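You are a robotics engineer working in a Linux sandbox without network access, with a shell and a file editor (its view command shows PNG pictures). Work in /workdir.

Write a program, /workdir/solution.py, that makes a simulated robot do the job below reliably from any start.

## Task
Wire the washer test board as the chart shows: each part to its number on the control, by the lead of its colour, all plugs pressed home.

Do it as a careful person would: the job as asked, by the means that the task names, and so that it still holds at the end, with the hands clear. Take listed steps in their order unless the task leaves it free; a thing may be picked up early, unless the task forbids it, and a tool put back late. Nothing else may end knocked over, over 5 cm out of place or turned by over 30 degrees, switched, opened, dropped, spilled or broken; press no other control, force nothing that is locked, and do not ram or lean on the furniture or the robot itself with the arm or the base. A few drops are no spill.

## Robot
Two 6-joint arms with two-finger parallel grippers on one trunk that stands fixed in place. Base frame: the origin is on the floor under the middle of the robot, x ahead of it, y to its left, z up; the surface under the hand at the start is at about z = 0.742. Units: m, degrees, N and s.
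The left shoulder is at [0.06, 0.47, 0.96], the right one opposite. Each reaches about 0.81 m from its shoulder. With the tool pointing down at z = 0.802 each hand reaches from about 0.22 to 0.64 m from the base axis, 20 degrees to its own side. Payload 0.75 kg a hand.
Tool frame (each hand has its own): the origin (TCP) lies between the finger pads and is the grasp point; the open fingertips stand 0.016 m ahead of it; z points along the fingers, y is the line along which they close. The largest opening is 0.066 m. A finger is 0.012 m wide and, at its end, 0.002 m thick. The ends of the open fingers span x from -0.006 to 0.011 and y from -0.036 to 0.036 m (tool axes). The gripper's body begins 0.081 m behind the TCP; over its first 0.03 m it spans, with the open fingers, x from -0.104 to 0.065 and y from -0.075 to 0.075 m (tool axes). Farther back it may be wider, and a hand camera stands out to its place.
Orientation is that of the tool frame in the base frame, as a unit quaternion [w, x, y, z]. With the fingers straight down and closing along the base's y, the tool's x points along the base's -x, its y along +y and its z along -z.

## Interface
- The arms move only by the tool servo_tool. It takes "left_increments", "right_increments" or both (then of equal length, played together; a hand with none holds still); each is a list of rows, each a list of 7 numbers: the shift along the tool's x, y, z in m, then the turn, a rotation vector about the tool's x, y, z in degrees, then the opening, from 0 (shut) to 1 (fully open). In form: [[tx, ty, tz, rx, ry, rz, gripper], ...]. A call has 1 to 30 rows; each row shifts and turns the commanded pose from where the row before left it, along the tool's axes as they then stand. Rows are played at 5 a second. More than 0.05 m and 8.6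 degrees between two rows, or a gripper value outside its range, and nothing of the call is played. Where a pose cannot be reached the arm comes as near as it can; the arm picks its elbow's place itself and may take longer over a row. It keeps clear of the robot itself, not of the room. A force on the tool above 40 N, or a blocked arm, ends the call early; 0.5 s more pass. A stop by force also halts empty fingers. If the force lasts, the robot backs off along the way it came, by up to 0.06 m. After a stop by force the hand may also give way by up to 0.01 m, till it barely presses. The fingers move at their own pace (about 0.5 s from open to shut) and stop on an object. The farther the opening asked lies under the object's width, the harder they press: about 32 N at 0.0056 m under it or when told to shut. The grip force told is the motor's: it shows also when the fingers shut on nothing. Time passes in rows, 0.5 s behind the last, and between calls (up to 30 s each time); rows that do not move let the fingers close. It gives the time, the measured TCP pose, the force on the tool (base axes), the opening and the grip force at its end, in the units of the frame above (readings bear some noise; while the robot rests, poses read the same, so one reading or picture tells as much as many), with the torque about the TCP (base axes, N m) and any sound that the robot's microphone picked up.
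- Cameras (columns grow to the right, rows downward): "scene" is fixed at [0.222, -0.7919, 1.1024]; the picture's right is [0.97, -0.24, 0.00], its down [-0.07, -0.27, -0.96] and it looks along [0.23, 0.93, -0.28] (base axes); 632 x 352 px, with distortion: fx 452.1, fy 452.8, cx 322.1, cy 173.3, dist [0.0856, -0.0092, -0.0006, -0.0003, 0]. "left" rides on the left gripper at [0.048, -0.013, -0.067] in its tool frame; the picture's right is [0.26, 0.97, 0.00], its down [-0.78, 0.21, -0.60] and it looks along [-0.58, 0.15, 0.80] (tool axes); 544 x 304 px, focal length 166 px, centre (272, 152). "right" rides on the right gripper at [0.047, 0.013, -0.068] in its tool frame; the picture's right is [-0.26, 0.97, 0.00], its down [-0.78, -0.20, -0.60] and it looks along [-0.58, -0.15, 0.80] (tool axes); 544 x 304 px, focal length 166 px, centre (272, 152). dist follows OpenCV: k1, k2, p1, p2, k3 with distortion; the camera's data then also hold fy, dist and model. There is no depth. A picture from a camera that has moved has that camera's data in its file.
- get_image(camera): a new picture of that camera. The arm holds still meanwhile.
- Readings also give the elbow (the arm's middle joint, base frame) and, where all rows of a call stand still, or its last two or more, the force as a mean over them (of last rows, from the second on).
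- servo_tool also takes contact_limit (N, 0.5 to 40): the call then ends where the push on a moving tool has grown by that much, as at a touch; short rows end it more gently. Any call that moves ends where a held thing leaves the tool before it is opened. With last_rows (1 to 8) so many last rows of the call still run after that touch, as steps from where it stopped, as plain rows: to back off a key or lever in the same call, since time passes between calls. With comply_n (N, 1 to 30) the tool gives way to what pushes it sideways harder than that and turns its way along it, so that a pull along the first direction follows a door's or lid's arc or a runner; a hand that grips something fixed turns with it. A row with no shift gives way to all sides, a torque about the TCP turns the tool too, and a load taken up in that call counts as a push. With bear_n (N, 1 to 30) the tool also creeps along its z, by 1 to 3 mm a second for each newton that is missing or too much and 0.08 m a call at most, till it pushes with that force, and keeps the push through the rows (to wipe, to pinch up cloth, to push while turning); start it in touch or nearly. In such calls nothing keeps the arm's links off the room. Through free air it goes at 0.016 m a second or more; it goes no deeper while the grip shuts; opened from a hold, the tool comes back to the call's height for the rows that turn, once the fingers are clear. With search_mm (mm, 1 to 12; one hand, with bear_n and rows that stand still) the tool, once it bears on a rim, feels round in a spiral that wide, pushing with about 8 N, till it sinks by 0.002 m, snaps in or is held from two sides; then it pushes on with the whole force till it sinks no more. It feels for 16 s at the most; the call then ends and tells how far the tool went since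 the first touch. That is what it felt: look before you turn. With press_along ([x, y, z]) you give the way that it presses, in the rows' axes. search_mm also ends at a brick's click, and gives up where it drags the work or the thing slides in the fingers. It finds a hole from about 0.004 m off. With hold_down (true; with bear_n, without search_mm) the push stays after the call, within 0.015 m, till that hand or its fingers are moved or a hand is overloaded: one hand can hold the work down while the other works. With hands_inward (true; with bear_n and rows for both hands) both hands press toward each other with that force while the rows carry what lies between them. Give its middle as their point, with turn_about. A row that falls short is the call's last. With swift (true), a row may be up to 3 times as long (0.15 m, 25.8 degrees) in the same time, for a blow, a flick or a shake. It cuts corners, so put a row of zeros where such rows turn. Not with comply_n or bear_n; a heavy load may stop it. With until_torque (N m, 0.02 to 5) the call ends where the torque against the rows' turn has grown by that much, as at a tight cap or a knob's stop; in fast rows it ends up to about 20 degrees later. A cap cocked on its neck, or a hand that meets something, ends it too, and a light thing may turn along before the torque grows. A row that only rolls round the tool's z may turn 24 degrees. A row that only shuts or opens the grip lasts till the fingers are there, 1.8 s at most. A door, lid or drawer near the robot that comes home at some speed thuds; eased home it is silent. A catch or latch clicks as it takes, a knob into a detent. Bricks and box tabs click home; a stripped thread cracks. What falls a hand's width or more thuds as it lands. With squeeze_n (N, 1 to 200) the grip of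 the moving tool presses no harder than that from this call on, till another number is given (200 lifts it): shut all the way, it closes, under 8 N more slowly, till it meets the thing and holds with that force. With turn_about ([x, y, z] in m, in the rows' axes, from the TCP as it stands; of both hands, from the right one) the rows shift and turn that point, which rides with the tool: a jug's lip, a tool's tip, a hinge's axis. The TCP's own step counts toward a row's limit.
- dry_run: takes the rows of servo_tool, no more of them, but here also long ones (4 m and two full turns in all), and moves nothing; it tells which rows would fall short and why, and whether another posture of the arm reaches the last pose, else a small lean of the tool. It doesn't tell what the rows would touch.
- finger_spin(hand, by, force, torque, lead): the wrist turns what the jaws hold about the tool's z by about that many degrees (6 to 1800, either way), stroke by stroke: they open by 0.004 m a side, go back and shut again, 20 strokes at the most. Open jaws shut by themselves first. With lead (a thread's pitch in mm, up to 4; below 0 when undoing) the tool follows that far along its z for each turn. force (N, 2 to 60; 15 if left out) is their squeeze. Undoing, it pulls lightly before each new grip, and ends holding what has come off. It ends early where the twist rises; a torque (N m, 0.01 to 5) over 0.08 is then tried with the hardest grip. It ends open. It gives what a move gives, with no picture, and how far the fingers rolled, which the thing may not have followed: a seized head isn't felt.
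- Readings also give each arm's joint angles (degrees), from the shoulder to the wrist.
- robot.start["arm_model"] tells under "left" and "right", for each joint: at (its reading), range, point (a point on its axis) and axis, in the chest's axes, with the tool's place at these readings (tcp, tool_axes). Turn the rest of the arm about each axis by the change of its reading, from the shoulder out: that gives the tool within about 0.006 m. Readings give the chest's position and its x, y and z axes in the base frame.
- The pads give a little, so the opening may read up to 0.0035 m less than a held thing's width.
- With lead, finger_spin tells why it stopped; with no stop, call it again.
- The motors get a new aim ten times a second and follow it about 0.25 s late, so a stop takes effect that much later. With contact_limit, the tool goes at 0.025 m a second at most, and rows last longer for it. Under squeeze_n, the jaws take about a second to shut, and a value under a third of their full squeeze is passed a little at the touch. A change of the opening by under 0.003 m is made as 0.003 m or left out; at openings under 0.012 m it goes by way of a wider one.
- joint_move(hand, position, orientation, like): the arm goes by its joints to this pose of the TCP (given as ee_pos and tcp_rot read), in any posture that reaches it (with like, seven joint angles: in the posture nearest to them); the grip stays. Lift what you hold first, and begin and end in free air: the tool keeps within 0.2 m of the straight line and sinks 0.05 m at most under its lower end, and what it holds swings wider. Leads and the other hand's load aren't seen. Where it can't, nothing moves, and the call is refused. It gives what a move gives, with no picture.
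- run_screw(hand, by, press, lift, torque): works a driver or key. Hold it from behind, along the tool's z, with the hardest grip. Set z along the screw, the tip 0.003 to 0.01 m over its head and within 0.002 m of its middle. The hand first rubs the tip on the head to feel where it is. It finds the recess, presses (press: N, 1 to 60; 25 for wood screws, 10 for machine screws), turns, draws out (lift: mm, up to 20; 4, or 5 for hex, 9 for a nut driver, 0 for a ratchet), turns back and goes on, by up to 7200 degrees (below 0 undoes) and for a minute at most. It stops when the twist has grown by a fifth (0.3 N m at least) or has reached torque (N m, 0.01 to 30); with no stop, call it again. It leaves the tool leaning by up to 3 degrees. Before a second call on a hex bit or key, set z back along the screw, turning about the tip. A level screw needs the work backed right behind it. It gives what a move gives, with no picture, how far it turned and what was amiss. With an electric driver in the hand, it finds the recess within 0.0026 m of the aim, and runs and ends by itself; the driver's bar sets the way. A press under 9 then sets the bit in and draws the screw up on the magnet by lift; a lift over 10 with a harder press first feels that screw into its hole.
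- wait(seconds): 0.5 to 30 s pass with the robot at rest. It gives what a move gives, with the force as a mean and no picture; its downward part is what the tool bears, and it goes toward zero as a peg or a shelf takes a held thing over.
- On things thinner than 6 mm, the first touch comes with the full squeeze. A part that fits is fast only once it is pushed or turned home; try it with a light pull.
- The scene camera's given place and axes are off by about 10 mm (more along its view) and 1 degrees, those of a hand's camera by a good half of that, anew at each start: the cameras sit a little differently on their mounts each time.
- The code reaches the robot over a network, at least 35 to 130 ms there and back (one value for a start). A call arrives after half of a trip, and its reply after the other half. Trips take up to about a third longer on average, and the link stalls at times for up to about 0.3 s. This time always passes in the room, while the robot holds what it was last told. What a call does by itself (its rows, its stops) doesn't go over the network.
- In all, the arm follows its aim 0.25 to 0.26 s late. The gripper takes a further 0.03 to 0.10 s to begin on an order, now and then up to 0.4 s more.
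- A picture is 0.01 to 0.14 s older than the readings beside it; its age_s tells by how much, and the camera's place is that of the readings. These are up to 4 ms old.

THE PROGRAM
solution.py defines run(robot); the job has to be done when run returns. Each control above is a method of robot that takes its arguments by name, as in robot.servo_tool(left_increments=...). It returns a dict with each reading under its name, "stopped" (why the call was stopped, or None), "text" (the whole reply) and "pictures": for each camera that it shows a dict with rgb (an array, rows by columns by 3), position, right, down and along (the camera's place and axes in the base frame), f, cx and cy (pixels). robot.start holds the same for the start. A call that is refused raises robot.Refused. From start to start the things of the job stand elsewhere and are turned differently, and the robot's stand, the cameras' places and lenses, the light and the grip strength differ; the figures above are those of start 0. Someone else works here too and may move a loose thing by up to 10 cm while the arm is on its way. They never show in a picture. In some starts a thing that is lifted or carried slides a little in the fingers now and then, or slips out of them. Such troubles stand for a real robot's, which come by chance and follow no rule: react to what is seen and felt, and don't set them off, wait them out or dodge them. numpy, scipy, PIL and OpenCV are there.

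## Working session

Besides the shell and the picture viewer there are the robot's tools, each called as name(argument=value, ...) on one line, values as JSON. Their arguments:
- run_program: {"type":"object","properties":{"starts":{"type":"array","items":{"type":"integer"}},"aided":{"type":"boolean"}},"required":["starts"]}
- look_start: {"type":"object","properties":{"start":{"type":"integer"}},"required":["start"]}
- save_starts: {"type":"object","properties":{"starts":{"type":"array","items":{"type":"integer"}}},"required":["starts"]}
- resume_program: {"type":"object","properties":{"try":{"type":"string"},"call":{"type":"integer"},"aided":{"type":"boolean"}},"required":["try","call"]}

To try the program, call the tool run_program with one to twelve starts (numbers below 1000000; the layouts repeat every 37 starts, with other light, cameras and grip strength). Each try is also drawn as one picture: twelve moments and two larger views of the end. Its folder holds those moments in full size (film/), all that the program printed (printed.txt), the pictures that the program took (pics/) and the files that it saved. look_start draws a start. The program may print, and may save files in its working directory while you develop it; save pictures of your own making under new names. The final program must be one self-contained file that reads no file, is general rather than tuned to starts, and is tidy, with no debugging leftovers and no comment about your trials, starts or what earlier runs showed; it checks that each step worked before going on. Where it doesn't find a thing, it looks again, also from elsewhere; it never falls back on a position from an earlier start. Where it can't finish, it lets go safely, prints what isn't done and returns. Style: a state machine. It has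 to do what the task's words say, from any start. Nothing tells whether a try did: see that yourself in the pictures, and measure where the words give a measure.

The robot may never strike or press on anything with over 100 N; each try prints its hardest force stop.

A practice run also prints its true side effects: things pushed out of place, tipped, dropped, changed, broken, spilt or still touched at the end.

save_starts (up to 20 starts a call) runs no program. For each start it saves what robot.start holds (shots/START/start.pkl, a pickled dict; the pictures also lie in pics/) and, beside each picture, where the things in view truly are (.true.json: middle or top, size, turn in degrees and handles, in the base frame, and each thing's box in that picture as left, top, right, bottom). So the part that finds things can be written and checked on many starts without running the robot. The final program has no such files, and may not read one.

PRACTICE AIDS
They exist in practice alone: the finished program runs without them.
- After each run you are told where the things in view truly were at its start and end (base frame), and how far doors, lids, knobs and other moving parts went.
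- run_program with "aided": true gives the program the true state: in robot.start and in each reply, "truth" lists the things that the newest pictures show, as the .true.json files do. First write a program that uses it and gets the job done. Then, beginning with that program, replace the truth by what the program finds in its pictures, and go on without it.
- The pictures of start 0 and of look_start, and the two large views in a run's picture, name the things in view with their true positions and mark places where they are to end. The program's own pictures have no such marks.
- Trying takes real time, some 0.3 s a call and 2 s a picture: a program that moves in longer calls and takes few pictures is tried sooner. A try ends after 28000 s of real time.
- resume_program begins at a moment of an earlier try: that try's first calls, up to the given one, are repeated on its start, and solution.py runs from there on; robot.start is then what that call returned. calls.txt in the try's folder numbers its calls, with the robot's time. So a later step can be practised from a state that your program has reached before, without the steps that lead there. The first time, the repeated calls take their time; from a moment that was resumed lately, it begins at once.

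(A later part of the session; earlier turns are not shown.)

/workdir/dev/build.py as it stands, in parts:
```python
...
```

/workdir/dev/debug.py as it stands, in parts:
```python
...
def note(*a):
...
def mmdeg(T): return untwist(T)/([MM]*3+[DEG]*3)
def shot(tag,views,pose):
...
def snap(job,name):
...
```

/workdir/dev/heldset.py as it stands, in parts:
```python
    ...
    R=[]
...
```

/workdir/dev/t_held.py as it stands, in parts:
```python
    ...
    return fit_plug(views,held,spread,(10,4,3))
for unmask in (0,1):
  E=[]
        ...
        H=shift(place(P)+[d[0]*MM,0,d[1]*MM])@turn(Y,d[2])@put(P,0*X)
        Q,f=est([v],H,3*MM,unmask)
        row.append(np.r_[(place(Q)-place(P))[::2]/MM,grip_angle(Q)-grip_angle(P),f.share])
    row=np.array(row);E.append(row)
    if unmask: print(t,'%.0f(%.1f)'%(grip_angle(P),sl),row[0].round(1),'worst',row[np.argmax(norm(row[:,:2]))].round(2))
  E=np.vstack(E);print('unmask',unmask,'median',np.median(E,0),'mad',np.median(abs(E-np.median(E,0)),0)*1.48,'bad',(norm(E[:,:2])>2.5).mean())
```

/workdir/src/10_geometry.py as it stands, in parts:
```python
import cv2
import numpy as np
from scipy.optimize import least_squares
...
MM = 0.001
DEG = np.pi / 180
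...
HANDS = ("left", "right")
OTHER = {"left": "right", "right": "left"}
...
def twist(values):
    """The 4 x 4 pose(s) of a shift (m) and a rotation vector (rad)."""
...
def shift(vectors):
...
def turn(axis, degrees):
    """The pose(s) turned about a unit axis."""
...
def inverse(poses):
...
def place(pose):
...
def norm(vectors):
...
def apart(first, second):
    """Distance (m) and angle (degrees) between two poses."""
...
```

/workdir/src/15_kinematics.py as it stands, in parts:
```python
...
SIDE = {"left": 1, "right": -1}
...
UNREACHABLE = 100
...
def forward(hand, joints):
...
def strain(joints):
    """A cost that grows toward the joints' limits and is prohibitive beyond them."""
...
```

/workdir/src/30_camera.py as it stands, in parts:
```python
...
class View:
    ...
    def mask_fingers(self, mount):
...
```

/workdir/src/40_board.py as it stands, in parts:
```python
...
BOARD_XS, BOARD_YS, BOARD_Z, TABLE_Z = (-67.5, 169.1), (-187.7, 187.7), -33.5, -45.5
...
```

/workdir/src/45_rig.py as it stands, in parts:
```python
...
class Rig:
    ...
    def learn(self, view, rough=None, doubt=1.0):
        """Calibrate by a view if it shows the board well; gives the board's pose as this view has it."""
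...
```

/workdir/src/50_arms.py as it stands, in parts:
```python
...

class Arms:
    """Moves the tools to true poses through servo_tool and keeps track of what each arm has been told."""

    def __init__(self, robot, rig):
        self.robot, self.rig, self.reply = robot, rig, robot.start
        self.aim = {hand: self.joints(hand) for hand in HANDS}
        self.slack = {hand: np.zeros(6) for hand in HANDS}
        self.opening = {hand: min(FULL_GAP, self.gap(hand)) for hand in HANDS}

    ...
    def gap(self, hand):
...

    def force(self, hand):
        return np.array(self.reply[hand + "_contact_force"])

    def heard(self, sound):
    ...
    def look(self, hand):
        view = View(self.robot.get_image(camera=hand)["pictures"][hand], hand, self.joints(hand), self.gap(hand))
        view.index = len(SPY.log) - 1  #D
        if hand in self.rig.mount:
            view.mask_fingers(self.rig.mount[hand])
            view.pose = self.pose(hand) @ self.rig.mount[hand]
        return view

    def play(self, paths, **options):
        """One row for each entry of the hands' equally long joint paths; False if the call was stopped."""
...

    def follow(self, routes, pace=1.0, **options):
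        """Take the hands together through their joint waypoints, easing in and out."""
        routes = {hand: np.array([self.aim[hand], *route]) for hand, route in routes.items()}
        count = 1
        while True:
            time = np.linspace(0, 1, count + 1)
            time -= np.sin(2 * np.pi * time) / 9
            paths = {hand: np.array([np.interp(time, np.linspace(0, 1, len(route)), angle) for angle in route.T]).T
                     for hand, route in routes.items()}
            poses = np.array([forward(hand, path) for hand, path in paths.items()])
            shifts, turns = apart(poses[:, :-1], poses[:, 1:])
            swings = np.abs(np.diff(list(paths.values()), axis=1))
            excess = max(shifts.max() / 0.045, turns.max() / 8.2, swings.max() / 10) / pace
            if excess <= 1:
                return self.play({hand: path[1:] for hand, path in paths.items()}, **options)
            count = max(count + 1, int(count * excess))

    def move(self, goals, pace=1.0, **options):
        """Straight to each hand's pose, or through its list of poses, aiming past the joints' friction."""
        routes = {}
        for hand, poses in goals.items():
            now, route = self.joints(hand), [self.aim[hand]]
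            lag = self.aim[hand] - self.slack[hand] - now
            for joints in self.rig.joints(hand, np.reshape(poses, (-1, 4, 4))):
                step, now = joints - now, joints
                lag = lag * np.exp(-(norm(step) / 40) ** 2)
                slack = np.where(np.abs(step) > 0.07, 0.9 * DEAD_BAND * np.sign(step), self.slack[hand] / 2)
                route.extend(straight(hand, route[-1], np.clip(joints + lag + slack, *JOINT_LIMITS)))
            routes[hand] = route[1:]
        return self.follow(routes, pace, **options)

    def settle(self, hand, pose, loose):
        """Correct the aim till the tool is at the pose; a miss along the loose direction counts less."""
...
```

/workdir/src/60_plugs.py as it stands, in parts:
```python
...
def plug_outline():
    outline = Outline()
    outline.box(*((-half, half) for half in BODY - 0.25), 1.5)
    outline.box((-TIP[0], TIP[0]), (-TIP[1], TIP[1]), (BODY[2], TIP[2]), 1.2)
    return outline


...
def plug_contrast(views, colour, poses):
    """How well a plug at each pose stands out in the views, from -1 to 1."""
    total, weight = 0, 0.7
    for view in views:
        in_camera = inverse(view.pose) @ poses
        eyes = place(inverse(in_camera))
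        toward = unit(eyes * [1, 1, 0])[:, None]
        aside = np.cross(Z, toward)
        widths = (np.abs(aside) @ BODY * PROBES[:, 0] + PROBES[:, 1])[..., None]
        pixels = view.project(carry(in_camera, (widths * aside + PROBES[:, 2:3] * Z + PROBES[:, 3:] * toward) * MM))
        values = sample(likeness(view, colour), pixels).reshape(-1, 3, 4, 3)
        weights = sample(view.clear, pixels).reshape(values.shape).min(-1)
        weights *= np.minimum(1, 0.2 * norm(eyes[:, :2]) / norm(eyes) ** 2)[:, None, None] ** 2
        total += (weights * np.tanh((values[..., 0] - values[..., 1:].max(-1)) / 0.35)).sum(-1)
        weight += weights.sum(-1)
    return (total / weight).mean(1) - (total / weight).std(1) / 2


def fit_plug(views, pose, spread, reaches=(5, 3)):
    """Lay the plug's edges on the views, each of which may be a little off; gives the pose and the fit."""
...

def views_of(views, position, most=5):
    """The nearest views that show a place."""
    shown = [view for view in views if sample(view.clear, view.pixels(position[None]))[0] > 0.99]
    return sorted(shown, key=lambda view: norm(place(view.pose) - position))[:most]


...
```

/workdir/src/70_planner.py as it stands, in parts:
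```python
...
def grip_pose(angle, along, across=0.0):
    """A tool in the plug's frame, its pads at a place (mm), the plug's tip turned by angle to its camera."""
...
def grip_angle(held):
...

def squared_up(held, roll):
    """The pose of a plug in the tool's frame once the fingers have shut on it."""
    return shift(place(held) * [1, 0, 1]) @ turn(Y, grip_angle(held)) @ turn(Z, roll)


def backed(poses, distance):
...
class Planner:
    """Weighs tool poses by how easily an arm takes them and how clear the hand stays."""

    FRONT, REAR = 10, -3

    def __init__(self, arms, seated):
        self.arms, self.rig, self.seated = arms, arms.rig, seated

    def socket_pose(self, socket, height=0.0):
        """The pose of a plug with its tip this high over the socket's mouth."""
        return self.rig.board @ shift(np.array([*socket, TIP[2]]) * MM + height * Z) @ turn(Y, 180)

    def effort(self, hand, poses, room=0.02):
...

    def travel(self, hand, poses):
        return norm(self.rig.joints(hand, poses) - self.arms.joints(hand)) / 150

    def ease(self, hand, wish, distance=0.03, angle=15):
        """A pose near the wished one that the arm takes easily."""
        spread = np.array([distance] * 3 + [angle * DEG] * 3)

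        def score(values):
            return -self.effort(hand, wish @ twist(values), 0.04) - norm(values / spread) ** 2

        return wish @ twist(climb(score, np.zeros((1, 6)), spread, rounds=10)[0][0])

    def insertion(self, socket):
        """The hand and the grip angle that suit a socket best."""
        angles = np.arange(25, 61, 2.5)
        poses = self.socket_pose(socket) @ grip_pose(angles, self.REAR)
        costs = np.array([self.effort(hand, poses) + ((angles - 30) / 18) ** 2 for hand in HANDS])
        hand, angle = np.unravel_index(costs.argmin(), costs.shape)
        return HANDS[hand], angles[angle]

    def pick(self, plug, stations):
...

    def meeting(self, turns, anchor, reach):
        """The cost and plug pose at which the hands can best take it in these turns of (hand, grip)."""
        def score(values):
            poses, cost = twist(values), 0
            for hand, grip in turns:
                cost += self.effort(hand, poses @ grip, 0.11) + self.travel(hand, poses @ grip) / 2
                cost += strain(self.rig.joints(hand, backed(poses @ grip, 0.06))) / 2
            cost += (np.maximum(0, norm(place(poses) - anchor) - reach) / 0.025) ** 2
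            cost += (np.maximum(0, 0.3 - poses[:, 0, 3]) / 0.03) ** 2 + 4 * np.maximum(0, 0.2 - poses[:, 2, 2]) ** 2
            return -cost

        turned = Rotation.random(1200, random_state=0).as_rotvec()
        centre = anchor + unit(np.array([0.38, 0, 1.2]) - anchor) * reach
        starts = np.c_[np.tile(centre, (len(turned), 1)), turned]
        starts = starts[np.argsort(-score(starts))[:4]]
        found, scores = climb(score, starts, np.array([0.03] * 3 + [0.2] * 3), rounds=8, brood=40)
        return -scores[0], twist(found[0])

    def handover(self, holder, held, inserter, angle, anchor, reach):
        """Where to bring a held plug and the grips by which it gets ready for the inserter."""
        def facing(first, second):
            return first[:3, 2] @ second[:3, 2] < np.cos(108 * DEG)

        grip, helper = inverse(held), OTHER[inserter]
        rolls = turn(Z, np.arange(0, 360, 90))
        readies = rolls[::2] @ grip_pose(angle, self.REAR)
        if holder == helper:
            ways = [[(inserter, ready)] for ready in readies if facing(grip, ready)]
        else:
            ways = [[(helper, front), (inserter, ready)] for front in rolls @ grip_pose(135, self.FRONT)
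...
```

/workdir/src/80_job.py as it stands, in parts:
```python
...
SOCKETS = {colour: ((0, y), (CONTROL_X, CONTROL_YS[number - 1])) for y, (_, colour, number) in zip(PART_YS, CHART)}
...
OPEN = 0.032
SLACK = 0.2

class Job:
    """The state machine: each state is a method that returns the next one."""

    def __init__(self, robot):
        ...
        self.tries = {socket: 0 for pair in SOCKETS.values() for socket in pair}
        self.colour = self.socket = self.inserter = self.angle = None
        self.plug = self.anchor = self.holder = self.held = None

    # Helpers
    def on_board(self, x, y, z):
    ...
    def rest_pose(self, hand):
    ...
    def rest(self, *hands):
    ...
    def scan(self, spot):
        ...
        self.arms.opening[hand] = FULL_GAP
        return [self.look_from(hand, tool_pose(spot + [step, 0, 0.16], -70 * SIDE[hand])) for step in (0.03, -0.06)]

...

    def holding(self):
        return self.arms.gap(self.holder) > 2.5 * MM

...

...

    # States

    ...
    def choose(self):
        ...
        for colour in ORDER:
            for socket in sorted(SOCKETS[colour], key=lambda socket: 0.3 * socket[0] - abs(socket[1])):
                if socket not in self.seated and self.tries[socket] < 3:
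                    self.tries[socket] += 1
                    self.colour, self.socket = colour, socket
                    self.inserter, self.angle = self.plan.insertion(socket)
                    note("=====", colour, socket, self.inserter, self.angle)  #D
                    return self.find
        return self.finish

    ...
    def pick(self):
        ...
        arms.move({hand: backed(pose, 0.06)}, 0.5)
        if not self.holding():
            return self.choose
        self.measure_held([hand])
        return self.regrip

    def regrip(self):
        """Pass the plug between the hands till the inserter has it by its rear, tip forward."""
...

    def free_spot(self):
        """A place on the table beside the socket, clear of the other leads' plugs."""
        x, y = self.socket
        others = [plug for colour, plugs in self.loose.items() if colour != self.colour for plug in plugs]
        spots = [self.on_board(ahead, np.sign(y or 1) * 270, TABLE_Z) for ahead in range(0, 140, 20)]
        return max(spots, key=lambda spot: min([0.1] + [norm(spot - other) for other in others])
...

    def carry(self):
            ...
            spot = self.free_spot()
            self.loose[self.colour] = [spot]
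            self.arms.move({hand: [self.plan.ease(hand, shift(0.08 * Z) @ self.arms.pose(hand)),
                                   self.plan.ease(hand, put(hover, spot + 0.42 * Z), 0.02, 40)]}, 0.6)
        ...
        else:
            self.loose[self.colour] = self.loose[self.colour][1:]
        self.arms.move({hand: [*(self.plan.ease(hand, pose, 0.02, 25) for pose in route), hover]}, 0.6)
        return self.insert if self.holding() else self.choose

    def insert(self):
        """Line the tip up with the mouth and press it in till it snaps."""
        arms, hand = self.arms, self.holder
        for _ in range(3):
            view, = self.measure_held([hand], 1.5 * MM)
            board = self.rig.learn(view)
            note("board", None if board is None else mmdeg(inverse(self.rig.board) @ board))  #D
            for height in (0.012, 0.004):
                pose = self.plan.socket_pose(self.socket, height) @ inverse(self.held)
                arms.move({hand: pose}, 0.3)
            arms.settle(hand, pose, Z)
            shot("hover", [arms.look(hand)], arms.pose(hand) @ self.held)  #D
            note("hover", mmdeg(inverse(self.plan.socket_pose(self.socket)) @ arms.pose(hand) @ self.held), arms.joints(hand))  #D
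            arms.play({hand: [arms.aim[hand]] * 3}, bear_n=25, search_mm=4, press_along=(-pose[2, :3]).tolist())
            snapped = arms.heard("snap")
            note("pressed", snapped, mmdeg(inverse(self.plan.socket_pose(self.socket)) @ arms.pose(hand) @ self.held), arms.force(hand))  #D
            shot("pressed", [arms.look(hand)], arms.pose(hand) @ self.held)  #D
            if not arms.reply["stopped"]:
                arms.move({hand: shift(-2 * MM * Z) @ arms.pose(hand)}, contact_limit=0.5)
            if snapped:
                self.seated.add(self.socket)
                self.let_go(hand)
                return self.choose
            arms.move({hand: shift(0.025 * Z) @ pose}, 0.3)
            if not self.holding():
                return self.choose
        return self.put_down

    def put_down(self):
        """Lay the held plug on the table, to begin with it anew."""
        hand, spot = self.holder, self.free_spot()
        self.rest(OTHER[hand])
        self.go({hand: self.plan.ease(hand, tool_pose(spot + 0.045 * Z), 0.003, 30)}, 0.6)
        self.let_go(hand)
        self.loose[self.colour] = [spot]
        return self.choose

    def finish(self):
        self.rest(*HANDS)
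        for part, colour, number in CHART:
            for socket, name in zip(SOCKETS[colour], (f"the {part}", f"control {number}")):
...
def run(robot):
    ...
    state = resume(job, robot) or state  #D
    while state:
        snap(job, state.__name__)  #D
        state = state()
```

```bash
cd /workdir
cat dev/lay.py | head -30; ls shots/3 shots/3/pics; python3 - <<'EOF'
exec(open('/workdir/dev/load.py').read())
ims=[]
COL=dict(red=(0,0,255),green=(0,160,0),blue=(255,60,0),yellow=(0,200,220),black=(0,0,0))
rows=[]
for s in range(37):
    T={}
    for f in glob.glob(f'/workdir/shots/{s}/pics/*.true.json'):
        d=json.load(open(f));d=d if isinstance(d,list) else d.get('things',d)
        for t in d:
            if 'plug' in t['name']: T[t['name'].split()[0],tuple(t['centre'])]=t
    P=[(k[0],shift(t['centre'])@turn(Z,t['yaw']+90)@turn(Y,90),t) for k,t in T.items()]
    o=[]
    for c,p,t in P:
        for c2,q,_ in P:
            l=place(inverse(p)@q)/MM
            if 0<norm(l)<38 and id(p)<id(q): o.append(f'{c[:3]}/{c2[:3]} y{l[1]:.0f} z{l[2]:.0f} a{np.degrees(np.arccos(p[:3,2]@q[:3,2])):.0f}')
    print(s,len(P),o,[(c,t.get('tilt'),t['centre'][2]) for c,p,t in P if abs(t.get('tilt',90)-90)>3])
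EOF
```

```text
import json,pickle,numpy as np
for s in range(40):
    T={}
    for c in ['scene','left','right']:
        for t in json.load(open(f'shots/{s}/pics/000_{c}.true.json'))['things']:
            T[(t['name'],tuple(t['centre']))]=t
    d=pickle.load(open(f'shots/{s}/start.pkl','rb'))
    out=f'{s:2d} '
    for col in ['yellow','black','blue','red','green']:
        P=[t for k,t in T.items() if k[0]==col+' plug']
        if P:
            c=np.mean([p['centre'] for p in P],0)
            out+=f"{col[:3]}{len(P)} {c[0]:.2f},{c[1]:5.2f} {P[0]['yaw']:5.0f}|"
    out+=f" z{c[2]:.3f} "+str(set(k[0] for k in T if 'plug' not in k[0] and 'lead' not in k[0]) or '')+' L'+str(np.round(d['left_ee_pos'],2))+' R'+str(np.round(d['right_ee_pos'],2))
    print(out)
shots/3:
pics
start.pkl

shots/3/pics:
000_left.json
000_left.png
000_left.true.json
000_right.json
000_right.png
000_right.true.json
000_scene.json
000_scene.png
000_scene.true.json
0 10 [] []
1 10 [] []
2 10 [] []
3 10 ['blu/blu y32 z13 a9'] []
4 9 [] []
5 10 [] []
6 10 [] []
7 9 [] []
8 10 [] []
9 10 [] []
10 10 [] []
11 10 [] []
12 10 [] []
13 10 [] []
14 9 [] []
15 10 [] []
16 10 [] []
17 10 [] []
18 10 [] []
19 10 ['blu/blu y-5 z31 a47'] [('blue', 86, 0.753)]
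20 10 [] []
21 10 [] []
22 10 [] []
23 10 [] []
24 10 [] []
25 10 [] []
26 10 [] []
27 10 [] []
28 10 [] []
29 10 [] []
30 10 [] []
31 10 [] []
32 10 [] []
33 10 [] []
34 10 [] []
35 10 ['blu/blu y21 z8 a13'] []
36 10 [] []
```

```bash
cd /workdir && python3 - <<'EOF'
p='src/60_plugs.py';s=open(p).read()
s=s.replace("BODY - 0.25","BODY - 0.3")
s=s.replace('''def views_of(''','''def fit_held(views, tool, held, doubt):
    """The pose in the tool's frame of a plug between the pads, where it can slide and pivot; and the fit."""
    free = np.abs(held[1, :3]) < 0.5
    spread = np.r_[np.where(free, doubt, 0.3 * MM), np.where(free, 0.5 * DEG, doubt * 40)]
    steps = np.array([0, 2, -2])
    fits = [fit_plug(views, tool @ shift(step * doubt * X) @ held, spread, (9, 4, 3)) for step in steps]
    pose, fit = fits[np.argmax([fit.met for _, fit in fits] - np.abs(steps))]
    return inverse(tool) @ pose, fit


def views_of(''')
open(p,'w').write(s)
p='dev/t_held.py';s=open(p).read()
a=s.index("    free=");b=s.index("for unmask")
s=s[:a]+"    return fit_held(views,np.eye(4),held,doubt)\n"+s[b:]
s=s.replace("if unmask: print(t","if 0: print(t").replace("3*MM,unmask","2.5*MM,unmask")
open(p,'w').write(s)
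EOF
time python3 dev/t_held.py; time python3 dev/t_plugs.py 2>&1 | tail -32 | cut -c1-200
```

```text
unmask 0 median [-0.048  0.211 -0.475  0.706] mad [0.575 0.801 2.541 0.076] bad 0.08333333333333333
unmask 1 median [-0.044  0.429 -0.68   0.665] mad [0.433 0.706 2.598 0.052] bad 0.038461538461538464
0 bla 1.0 0.5  0.75[-2 2 -1 0 -2 2] 0.69[-1 2 -1 0 -1 0] 0.38(298) 0.11(439) 0.69[-2 2 -1 1 -2 1]
0 blu 0.9 0.4  0.74[-1 2 -1 0 0 5] 0.79[ 0 1 -1 0 -1 3] 0.79[ 0 2 -1 0 0 2]
0 yel 0.9 0.3  0.65[-1 3 0 -1 1 2] 0.63[-2 2 1 -2 3 5] 0.30[ -3 0 -1 93 -90 10]
0 red 0.9 0.2  0.73[-1 -1 1 0 -1 0] 0.76[-1 0 1 0 -3 -1] 0.72[-1 -1 1 -2 -3 0]
0 gre 0.9 0.3  0.69[-2 0 2 1 -1 -2] 0.70[-1 0 2 -1 -6 -2] 0.68[ 1 -1 3 -3 -9 -1]
3 bla 0.9 0.5  0.69[-2 -4 5 -2 3 3] 0.61[-3 -4 6 0 -1 5] 0.17(438) 0.04(84) 0.44(299)
3 blu 0.9 0.2  0.78[-3 -5 2 0 -2 5] 0.73[-2 -5 2 0 -1 2] 0.72[-1 -5 2 0 -2 2]
3 yel 0.9 0.3  0.66[-2 -4 6 -4 4 3] 0.57[-1 -3 8 -9 12 2] 0.67[-2 -4 6 -5 7 3]
3 red 0.9 0.3  0.73[-1 -2 -3 -1 -1 -3] 0.78[-2 -2 -4 -2 -2 -3] 0.52(19)
3 gre 0.8 0.3  0.75[-1 -1 -6 0 2 0] 0.80[-2 -1 -7 -1 0 -1] 0.76[-2 -1 -6 -2 -1 0]
Traceback (most recent call last):
  File "/workdir/dev/t_plugs.py", line 9, in <module>
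    P,sc=locate_plug(views_of(use,place(g)),c,g)
         ~~~~~~~~~~~^^^^^^^^^^^^^^^^^^^^^^^^^^^^
  File "/workdir/src/60_plugs.py", line 97, in locate_plug
    found, _ = climb(lambda values: plug_contrast(views, colour, guess @ twist(values)), np.zeros((2, 6)), spread)
               ~~~~~^^^^^^^^^^^^^^^^^^^^^^^^^^^^^^^^^^^^^^^^^^^^^^^^^^^^^^^^^^^^^^^^^^^^^^^^^^^^^^^^^^^^^^^^^^^^^^
  File "/workdir/src/20_edges.py", line 136, in climb
    scores = score(trials.reshape(-1, len(spread))).reshape(-1, brood)
             ~~~~~^^^^^^^^^^^^^^^^^^^^^^^^^^^^^^^^^
  File "/workdir/src/60_plugs.py", line 97, in <lambda>
    found, _ = climb(lambda values: plug_contrast(views, colour, guess @ twist(values)), np.zeros((2, 6)), spread)
                                    ~~~~~~~~~~~~~^^^^^^^^^^^^^^^^^^^^^^^^^^^^^^^^^^^^^^
  File "/workdir/src/60_plugs.py", line 64, in plug_contrast
    return (total / weight).mean(1) - (total / weight).std(1) / 2
           ^^^^^^^^^^^^^^^^^^^^^
AttributeError: 'float' object has no attribute 'mean'
real	0m21.199s
user	0m20.929s
sys	0m0.282s

real	0m15.864s
user	0m15.575s
sys	0m0.605s
```

```bash
cd /workdir && python3 - <<'EOF'
import pickle,glob
seen=set()
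for f in sorted(glob.glob('runs/*/log.pkl')):
    try: d=pickle.load(open(f,'rb'))
    except Exception as e: continue
    L=d[0] if isinstance(d,tuple) else d
    for i,e in enumerate(L):
        try: n,k,o=e
        except: break
        if 'bear_n' in k:
            t=[l for l in o.get('text','').splitlines() if not l.startswith(('left_','right_','chest','time','right joints','left joints'))]
            key=('search_mm' in k,''.join(c for c in ' '.join(t) if not c.isdigit() and c not in '-.'))
            if key not in seen: seen.add(key);print(f,i,{a:b for a,b in k.items() if 'incr' not in a and a!='press_along'},t)
EOF
```

```text
runs/019_start0/log.pkl 96 {'bear_n': 25, 'search_mm': 4} ['the right tool went since the first touch: [0.0015, -0.001, -0.009]', 'heard: snap', 'stopped in row 3 (right hand): it sank and bears again, or is held from two sides; the commanded pose is now the measured one']
runs/019_start0/log.pkl 186 {'bear_n': 25, 'search_mm': 4} ['the right tool went since the first touch: [0.0037, -0.0021, -0.0027]']
runs/019_start0/log.pkl 253 {'bear_n': 25, 'search_mm': 4} ['the left tool went since the first touch: [-0.0016, 0.0006, -0.0104]', 'heard: snap', 'stopped in row 3 (left hand): it sank and bears again, or is held from two sides; the commanded pose is now the measured one']
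runs/019_start3/log.pkl 219 {'bear_n': 25, 'search_mm': 4} ['the left tool went since the first touch: [-0.0031, 0.0007, -0.0006]']
runs/019_start3/log.pkl 237 {'bear_n': 25, 'search_mm': 4} ['the left tool went since the first touch: [-0.0087, 0.0057, -0.0115]', 'stopped in row 3 (left hand): it sank and bears again, or is held from two sides; the commanded pose is now the measured one']
```

```bash
cd /workdir && python3 - <<'EOF'
p='src/60_plugs.py';s=open(p).read()
s=s.replace("total, weight = 0, 0.7\n","total, weight = np.zeros((len(poses), 3)), 0.7\n")
open(p,'w').write(s)

p='src/50_arms.py';s=open(p).read()
a=s.index("    def follow(");b=s.index("    def move(")
s=s[:a]+'''    def follow(self, routes, pace, **options):
        """Take the hands together through their joint waypoints, easing in and out."""
        marks = {hand: np.cumsum([0, *rows_needed(hand, route)]) for hand, route in routes.items()}
        for count in itertools.count(int(max(mark[-1] for mark in marks.values()) / pace) + 1):
            speeds = np.minimum(np.arange(1, count + 1), 3)
            progress = np.cumsum([0, *np.minimum(speeds, speeds[::-1])])
            paths = {hand: np.array([np.interp(progress / progress[-1], mark / mark[-1], angle)
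                                     for angle in routes[hand].T]).T for hand, mark in marks.items()}
            if all(rows_needed(hand, path).max() <= pace for hand, path in paths.items()):
                return self.play({hand: path[1:] for hand, path in paths.items()}, **options)

'''+s[b:]
s=s.replace('''            routes[hand] = route[1:]
        return self.follow(routes, pace, **options)
''','''            routes[hand] = np.array(route)
        if not self.follow(routes, pace, **options) and not options:
            raise Mishap(self.reply["stopped"])
''')
s=s.replace('''class Arms:''','''class Mishap(Exception):
    """A step did not go as planned."""


def rows_needed(hand, path):
    """The share of a row that each step of a joint path takes at full speed."""
    poses = forward(hand, path)
    shifts, turns = apart(poses[:-1], poses[1:])
    return np.max([shifts / 0.048, turns / 8.4, np.abs(np.diff(path, axis=0)).max(1) / 11], 0) + 1e-6


class Arms:''')
s=s.replace('''        if hand in self.rig.mount:
            view.mask_fingers(self.rig.mount[hand])
            view.pose = self.pose(hand) @ self.rig.mount[hand]
''','''        if hand in self.rig.mount:
            view.pose = self.pose(hand) @ self.rig.mount[hand]
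            if not self.grips(hand):
                view.mask_fingers(self.rig.mount[hand])
''')
s=s.replace('''    def force(self, hand):''','''    def grips(self, hand):
        return self.opening[hand] == 0 and self.gap(hand) > 8 * MM

    def force(self, hand):''')
open(p,'w').write(s)
p='src/10_geometry.py';s=open(p).read()
s=s.replace("import cv2\n","import itertools\n\nimport cv2\n")
open(p,'w').write(s)

p='src/70_planner.py';s=open(p).read()
s=s.replace("FRONT, REAR = 10, -3","FRONT, REAR = 11, -4")
s=s.replace('''def squared_up(held, roll):
    """The pose of a plug in the tool's frame once the fingers have shut on it."""
    return shift(place(held) * [1, 0, 1]) @ turn(Y, grip_angle(held)) @ turn(Z, roll)
''','''def squared_up(held, gap):
    """The pose of a plug in the tool's frame once the fingers have shut on it to this gap."""
    return shift(place(held) * [1, 0, 1]) @ turn(Y, grip_angle(held)) @ turn(Z, 0 if gap > 14 * MM else 90)
''')
a=s.index("    def travel(");b=s.index("    def ease(")
s=s[:a]+s[b:]
s=s.replace('''            poses, cost = twist(values), 0
            for hand, grip in turns:
                cost += self.effort(hand, poses @ grip, 0.11) + self.travel(hand, poses @ grip) / 2
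                cost += strain(self.rig.joints(hand, backed(poses @ grip, 0.06))) / 2
''','''            poses, cost = twist(values), 0
            joints = [self.rig.joints(hand, poses @ grip) for hand, grip in turns]
            for hand, grip in turns:
                cost += self.effort(hand, poses @ grip, 0.11)
                cost += strain(self.rig.joints(hand, backed(poses @ grip, 0.06))) / 2
            cost += (norm(joints[0] - self.arms.joints(turns[0][0])) + norm(joints[-1] - last)) / 200
            cost += norm(joints[1] - self.arms.joints(turns[1][0])) / 400
            cost += sum((norm(again - joints[0]) / 120) ** 2 for again in joints[2:])
''')
s=s.replace('''    def meeting(self, turns, anchor, reach):
        """The cost and plug pose at which the hands can best take it in these turns of (hand, grip)."""''','''    def meeting(self, turns, last, anchor, reach):
        """The cost and plug pose that suit these turns of (hand, grip) and the way on to the last joints."""''')
s=s.replace("Rotation.random(1200, random_state=0)","Rotation.random(1200, random_state=self.random)")
s=s.replace("self.arms, self.rig, self.seated = arms, arms.rig, seated\n","self.arms, self.rig, self.seated = arms, arms.rig, seated\n        self.random = np.random.RandomState(0)\n")
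a=s.index("    def handover(")
s=s[:a]+'''    def handover(self, holder, held, socket, anchor, reach, whim):
        """Where to bring a held plug and the grips by which it gets ready; whim gives other ways a chance."""
        def facing(first, second):
            return first[:3, 2] @ second[:3, 2] < np.cos(108 * DEG)

        inserter, ready = self.insertion(socket)
        grip, helper = inverse(held), OTHER[inserter]
        last = self.rig.joints(inserter, self.socket_pose(socket) @ ready)
        rolls = turn(Z, np.arange(0, 360, 90))
        readies = rolls[::2] @ ready
        if holder == helper:
            ways = [[(inserter, ready)] for ready in readies if facing(grip, ready)]
        else:
            fronts = [*(rolls @ grip_pose(135, self.FRONT)), *(rolls @ grip_pose(165, self.FRONT))]
            ways = [[(helper, front), (inserter, ready)] for front in fronts
                    for ready in readies if facing(grip, front) and facing(front, ready)]
        plans = [(*self.meeting([(holder, grip), *way], last, anchor, reach), way) for way in ways]
        return min(plans, key=lambda plan: plan[0] + whim * self.random.rand(), default=(np.inf, None, None))
'''
s=s.replace('''        """The hand and the grip angle that suit a socket best."""
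        angles = np.arange(25, 61, 2.5)
        poses = self.socket_pose(socket) @ grip_pose(angles, self.REAR)
        costs = np.array([self.effort(hand, poses) + ((angles - 30) / 18) ** 2 for hand in HANDS])
        hand, angle = np.unravel_index(costs.argmin(), costs.shape)
        return HANDS[hand], angles[angle]
''','''        """The hand and the grip that suit a socket best."""
        angles = np.arange(25, 61, 2.5)
        grips = grip_pose(angles, self.REAR)
        costs = np.array([self.effort(hand, self.socket_pose(socket) @ grips) for hand in HANDS])
        hand, angle = np.unravel_index((costs + ((angles - 30) / 18) ** 2).argmin(), costs.shape)
        return HANDS[hand], grips[angle]
''')
open(p,'w').write(s)
EOF
cat dev/t_plan.py | cut -c1-200
```

```text
exec(open('/workdir/dev/load.py').read())
for s in (0,4):
    rig,V,T=dataset(s)
    class A: pass
    a=A();a.rig=rig;Q={h:solve(h,tool_pose([.3,.38*SIDE[h],1.02])) for h in HANDS};a.joints=lambda h:Q[h]
    pl=Planner(a,set())
    for c in ORDER:
        for k,(so,P) in enumerate(zip(SOCKETS[c],[P for cc,P in T if cc==c])):
            Q={h:solve(h,tool_pose([.3,.38*SIDE[h],1.02])) for h in HANDS}
            I,ang=pl.insertion(so);cost,h,pose=pl.pick(P,{I:-3,OTHER[I]:10});Q[h]=rig.joints(h,pose)
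            held=squared_up(inverse(pose)@P,0);t=time.time()
            an,re=(np.r_[.4,.12*SIDE[h],1.265],.06) if k==0 else (place(pl.socket_pose(SOCKETS[c][0])),.2)
            c2,M,way=pl.handover(h,held,I,ang,an,re)
            print(s,c[:3],so,I[0],ang,'pick',h[0],'%.1f %.0f'%(cost,grip_angle(held)),'lean %.0f'%(pose[2,1]/DEG),'meet %.1f'%c2,*([] if M is None else [place(M).round(2),M[2,:3].round(1)]+[rig.joints
```

```bash
cd /workdir && python3 - <<'EOF'
p='src/80_job.py';s=open(p).read()
s=s.replace('''        self.colour = self.socket = self.inserter = self.angle = None
        self.plug = self.anchor = self.holder = self.held = None
''','''        self.views, self.turns, self.passes = [], [], 0
        self.colour = self.socket = self.inserter = None
        self.plug = self.anchor = self.holder = self.held = None
''')
a=s.index("    def holding(");b=s.index("    # States")
s=s[:a]+'''    def held_pose(self):
        if not self.arms.grips(self.holder):
            raise Mishap("the plug has slipped out")
        return self.arms.pose(self.holder) @ self.held

    def measure_held(self, hands, doubt=2 * MM):
        """Look at the held plug with these hands' cameras and correct its pose in the grip."""
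        self.held_pose()
        views = [self.arms.look(hand) for hand in hands]
        expected = squared_up(self.held, self.arms.gap(self.holder))
        held, fit = fit_held(views, self.arms.pose(self.holder), expected, doubt)
        note("held", *hands, fit.share, fit.met, place(held)[::2] / MM, grip_angle(held), "moved", (place(held) - place(self.held))[::2] / MM, grip_angle(held) - grip_angle(self.held))  #D
        shot("held", views, self.arms.pose(self.holder) @ held)  #D
        if fit.share > 0.3:
            self.held = squared_up(held, self.arms.gap(self.holder))
        return views

    def shut_on(self, hand, plug):
        """Shut a hand on a plug at this pose; False if what it met is too thin or too thick for one."""
        held = inverse(self.arms.pose(hand)) @ plug
        self.arms.grip(hand, 0)
        note("shut", hand, self.arms.gap(hand) / MM, place(held) / MM, grip_angle(held))  #D
        if not self.arms.grips(hand) or self.arms.gap(hand) > 18.5 * MM:
            return False
        self.holder, self.held = hand, squared_up(held, self.arms.gap(hand))
        return True

    def let_go(self, hand, distance=0.05):
        self.arms.grip(hand, OPEN)
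        if hand == self.holder:
            self.holder = None
        self.arms.move({hand: backed(self.arms.pose(hand), distance)}, 0.6)

    def depth(self):
        """How far the held plug's tip lies below the socket's mouth, unless it is beside it."""
        miss = place(inverse(self.plan.socket_pose(self.socket)) @ self.held_pose())
        return miss[2] if norm(miss[:2]) < 7 * MM else 0

    def press(self, force, **options):
        """Bear down on the held plug; True if it snaps home."""
        arms, hand = self.arms, self.holder
        arms.play({hand: [arms.aim[hand]] * 4}, bear_n=force, press_along=(-arms.pose(hand)[2, :3]).tolist(), **options)
        note("pressed", force, *options, arms.heard("snap"), mmdeg(inverse(self.plan.socket_pose(self.socket)) @ self.held_pose()), arms.force(hand))  #D
        return arms.heard("snap")

'''+s[b:]
s=s.replace('''                    self.inserter, self.angle = self.plan.insertion(socket)
                    note("=====", colour, socket, self.inserter, self.angle)  #D
''','''                    self.inserter, self.passes = self.plan.insertion(socket)[0], 0
                    note("=====", colour, socket, self.inserter)  #D
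''').replace("self.tries[socket] < 3","self.tries[socket] < 6").replace("[step, 0, 0.16]","[step, 0, 0.17]")
s=s.replace('''        if not self.holding():
            return self.choose
        self.measure_held([hand])
        return self.regrip
''','''        self.measure_held([hand])
        return self.meet
''')
a=s.index("    def regrip(");b=s.index("    def free_spot(")
s=s[:a]+'''    def meet(self):
        """Bring the plug to where the hands can pass it on till the inserter has it by its rear, tip forward."""
        arms, hand = self.arms, self.holder
        lifted = np.array([0.4, 0.12 * SIDE[hand], self.rig.board[2, 3] + 0.48])
        anchor, reach = (lifted, 0.06) if self.anchor is None else (self.anchor, SLACK)
        cost, plug, turns = self.plan.handover(hand, self.held, self.socket, anchor, reach, self.passes)
        self.passes += 1
        if cost > UNREACHABLE or self.passes > 4:
            note("no handover")  #D
            return self.put_down
        note("meet", cost, place(inverse(self.rig.board) @ plug) / MM, plug[2, :3], norm(place(plug) - anchor), *[self.rig.joints(h, plug @ g) for h, g in [(self.holder, inverse(self.held))] + turns])  #D
        self.plug, self.turns = plug, list(turns)
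        pose = plug @ inverse(self.held)
        rise = shift(max(0, pose[2, 3] - arms.pose(hand)[2, 3]) * 0.7 * Z) @ arms.pose(hand)
        arms.move({hand: [self.plan.ease(hand, rise, angle=30), pose]}, 0.8)
        return self.hand_over

    def hand_over(self):
        """The free hand takes the plug; where it shuts on the other's fingers, it tries farther from them."""
        arms, giver = self.arms, self.holder
        hand, grip = self.turns.pop(0)

        def goal(spacing=0.0):
            plug = self.held_pose()
            plug = plug @ turn(Z, 0 if plug[:3, 0] @ self.plug[:3, 0] > 0 else 180)
            return plug @ shift(-np.sign(grip[2, 2]) * spacing * Z) @ grip

        arms.opening[hand] = OPEN
        distance, angle = apart(arms.pose(hand), goal())
        route = [backed(goal(), 0.03)]
        if distance > 0.12 or angle > 70:
            route = [backed(arms.pose(hand), 0.04)] * int(distance < 0.12) + [backed(goal(), 0.09)] + route
        arms.move({hand: route})
        self.measure_held(HANDS)
        for spacing in np.array([0, 2, 4]) * MM:
            arms.move({hand: goal(spacing)}, 0.3)
            arms.settle(hand, goal(spacing), goal()[:3, 1])
            if self.shut_on(hand, self.held_pose()):
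                break
            arms.grip(hand, OPEN)
        else:
            raise Mishap("the other hand got no hold of the plug")
        self.let_go(giver)
        if self.turns:
            return self.hand_over
        self.measure_held(HANDS)
        arms.move({giver: [backed(arms.pose(giver), 0.05), self.rest_pose(giver)]})
        return self.carry if arms.gap(hand) > 14 * MM else self.meet

'''+s[b:]
s=s.replace("        return self.insert if self.holding() else self.choose\n","        return self.insert\n")
s=s.replace('''            self.loose[self.colour] = [spot]
            self.arms.move({hand: [self.plan.ease(hand, shift(0.08''','''            self.loose[self.colour], self.anchor = [spot], spot
            self.arms.move({hand: [self.plan.ease(hand, shift(0.08''')
s=s.replace('''        else:
            self.loose[self.colour] = self.loose[self.colour][1:]
''','''        else:
            self.loose[self.colour] = [self.anchor]
''')
a=s.index("    def insert(");b=s.index("    def put_down(")
s=s[:a]+'''    def insert(self):
        """Line the tip up with the mouth, feel for it if it misses, and press the plug in till it snaps."""
        arms, hand = self.arms, self.holder
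        for _ in range(4):
            view, = self.measure_held([hand])
            board = self.rig.learn(view)
            note("board", None if board is None else mmdeg(inverse(self.rig.board) @ board))  #D
            for height in (0.012, 0.004):
                pose = self.plan.socket_pose(self.socket, height) @ inverse(self.held)
                arms.move({hand: pose}, 0.3)
            arms.settle(hand, pose, Z)
            shot("hover", [arms.look(hand)], arms.pose(hand) @ self.held)  #D
            note("hover", mmdeg(inverse(self.plan.socket_pose(self.socket)) @ arms.pose(hand) @ self.held), arms.joints(hand))  #D
            home = self.press(8)
            if not home and self.depth() < 2.5 * MM:
                home = self.press(25, search_mm=4)
            if not home and self.depth() > 2 * MM:
                home = self.press(30)
            if not arms.reply["stopped"]:
                arms.move({hand: shift(-3 * MM * Z) @ arms.pose(hand)}, contact_limit=0.5)
            if home:
                self.seated.add(self.socket)
                self.let_go(hand)
                return self.choose
            shot("pressed", [arms.look(hand)], arms.pose(hand) @ self.held)  #D
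            arms.move({hand: shift(0.025 * Z) @ pose}, 0.3)
        return self.meet

    def recover(self):
        """After a mishap: clear the empty hands away, then go on with the held plug or look for it again."""
        if self.holder and not self.arms.grips(self.holder):
            fallen = place(self.arms.pose(self.holder)) * [1, 1, 0] + self.on_board(0, 0, TABLE_Z) * Z
            self.holder, self.loose[self.colour] = None, [fallen]
        for hand in HANDS:
            if hand != self.holder and apart(self.arms.pose(hand), self.rest_pose(hand))[0] > 0.05:
                self.let_go(hand, 0.08)
                self.rest(hand)
        return self.meet if self.holder else self.choose

'''+s[b:]
s=s.replace('''    while state:
        snap(job, state.__name__)  #D
        state = state()''','''    mishaps = 0
    while state:
        snap(job, state.__name__)  #D
        try:
            state = state()
        except (Mishap, robot.Refused) as mishap:
            print(f"In {state.__name__}: {mishap}")
            note("MISHAP", state.__name__, mishap)  #D
            mishaps += 1
            state = job.recover if mishaps < 12 else None''')
s=s.replace('''        x, y = self.socket
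        others''','''        x, y = min(SOCKETS[self.colour], key=rank)
        others''').replace("np.sign(y or 1)","np.sign(y)")
s=s.replace("sorted(SOCKETS[colour], key=lambda socket: 0.3 * socket[0] - abs(socket[1]))","sorted(SOCKETS[colour], key=rank)")
s=s.replace('''class Job:''','''def rank(socket):
    """Of a lead's two sockets the outer one comes first, so that the other end can lie beside the board."""
    return 0.3 * socket[0] - abs(socket[1])


class Job:''')
open(p,'w').write(s)
EOF
sed -n '/def pick/,/def meet/p' src/80_job.py | head -5; python3 dev/build.py --debug
```

```text
    def pick(self):
        """Close in on the plug, looking on the way, and take it up."""
        arms, plug = self.arms, self.plug
        cost, hand, pose = self.plan.pick(plug, self.stations())
        self.rest(OTHER[hand])
1298 lines
```

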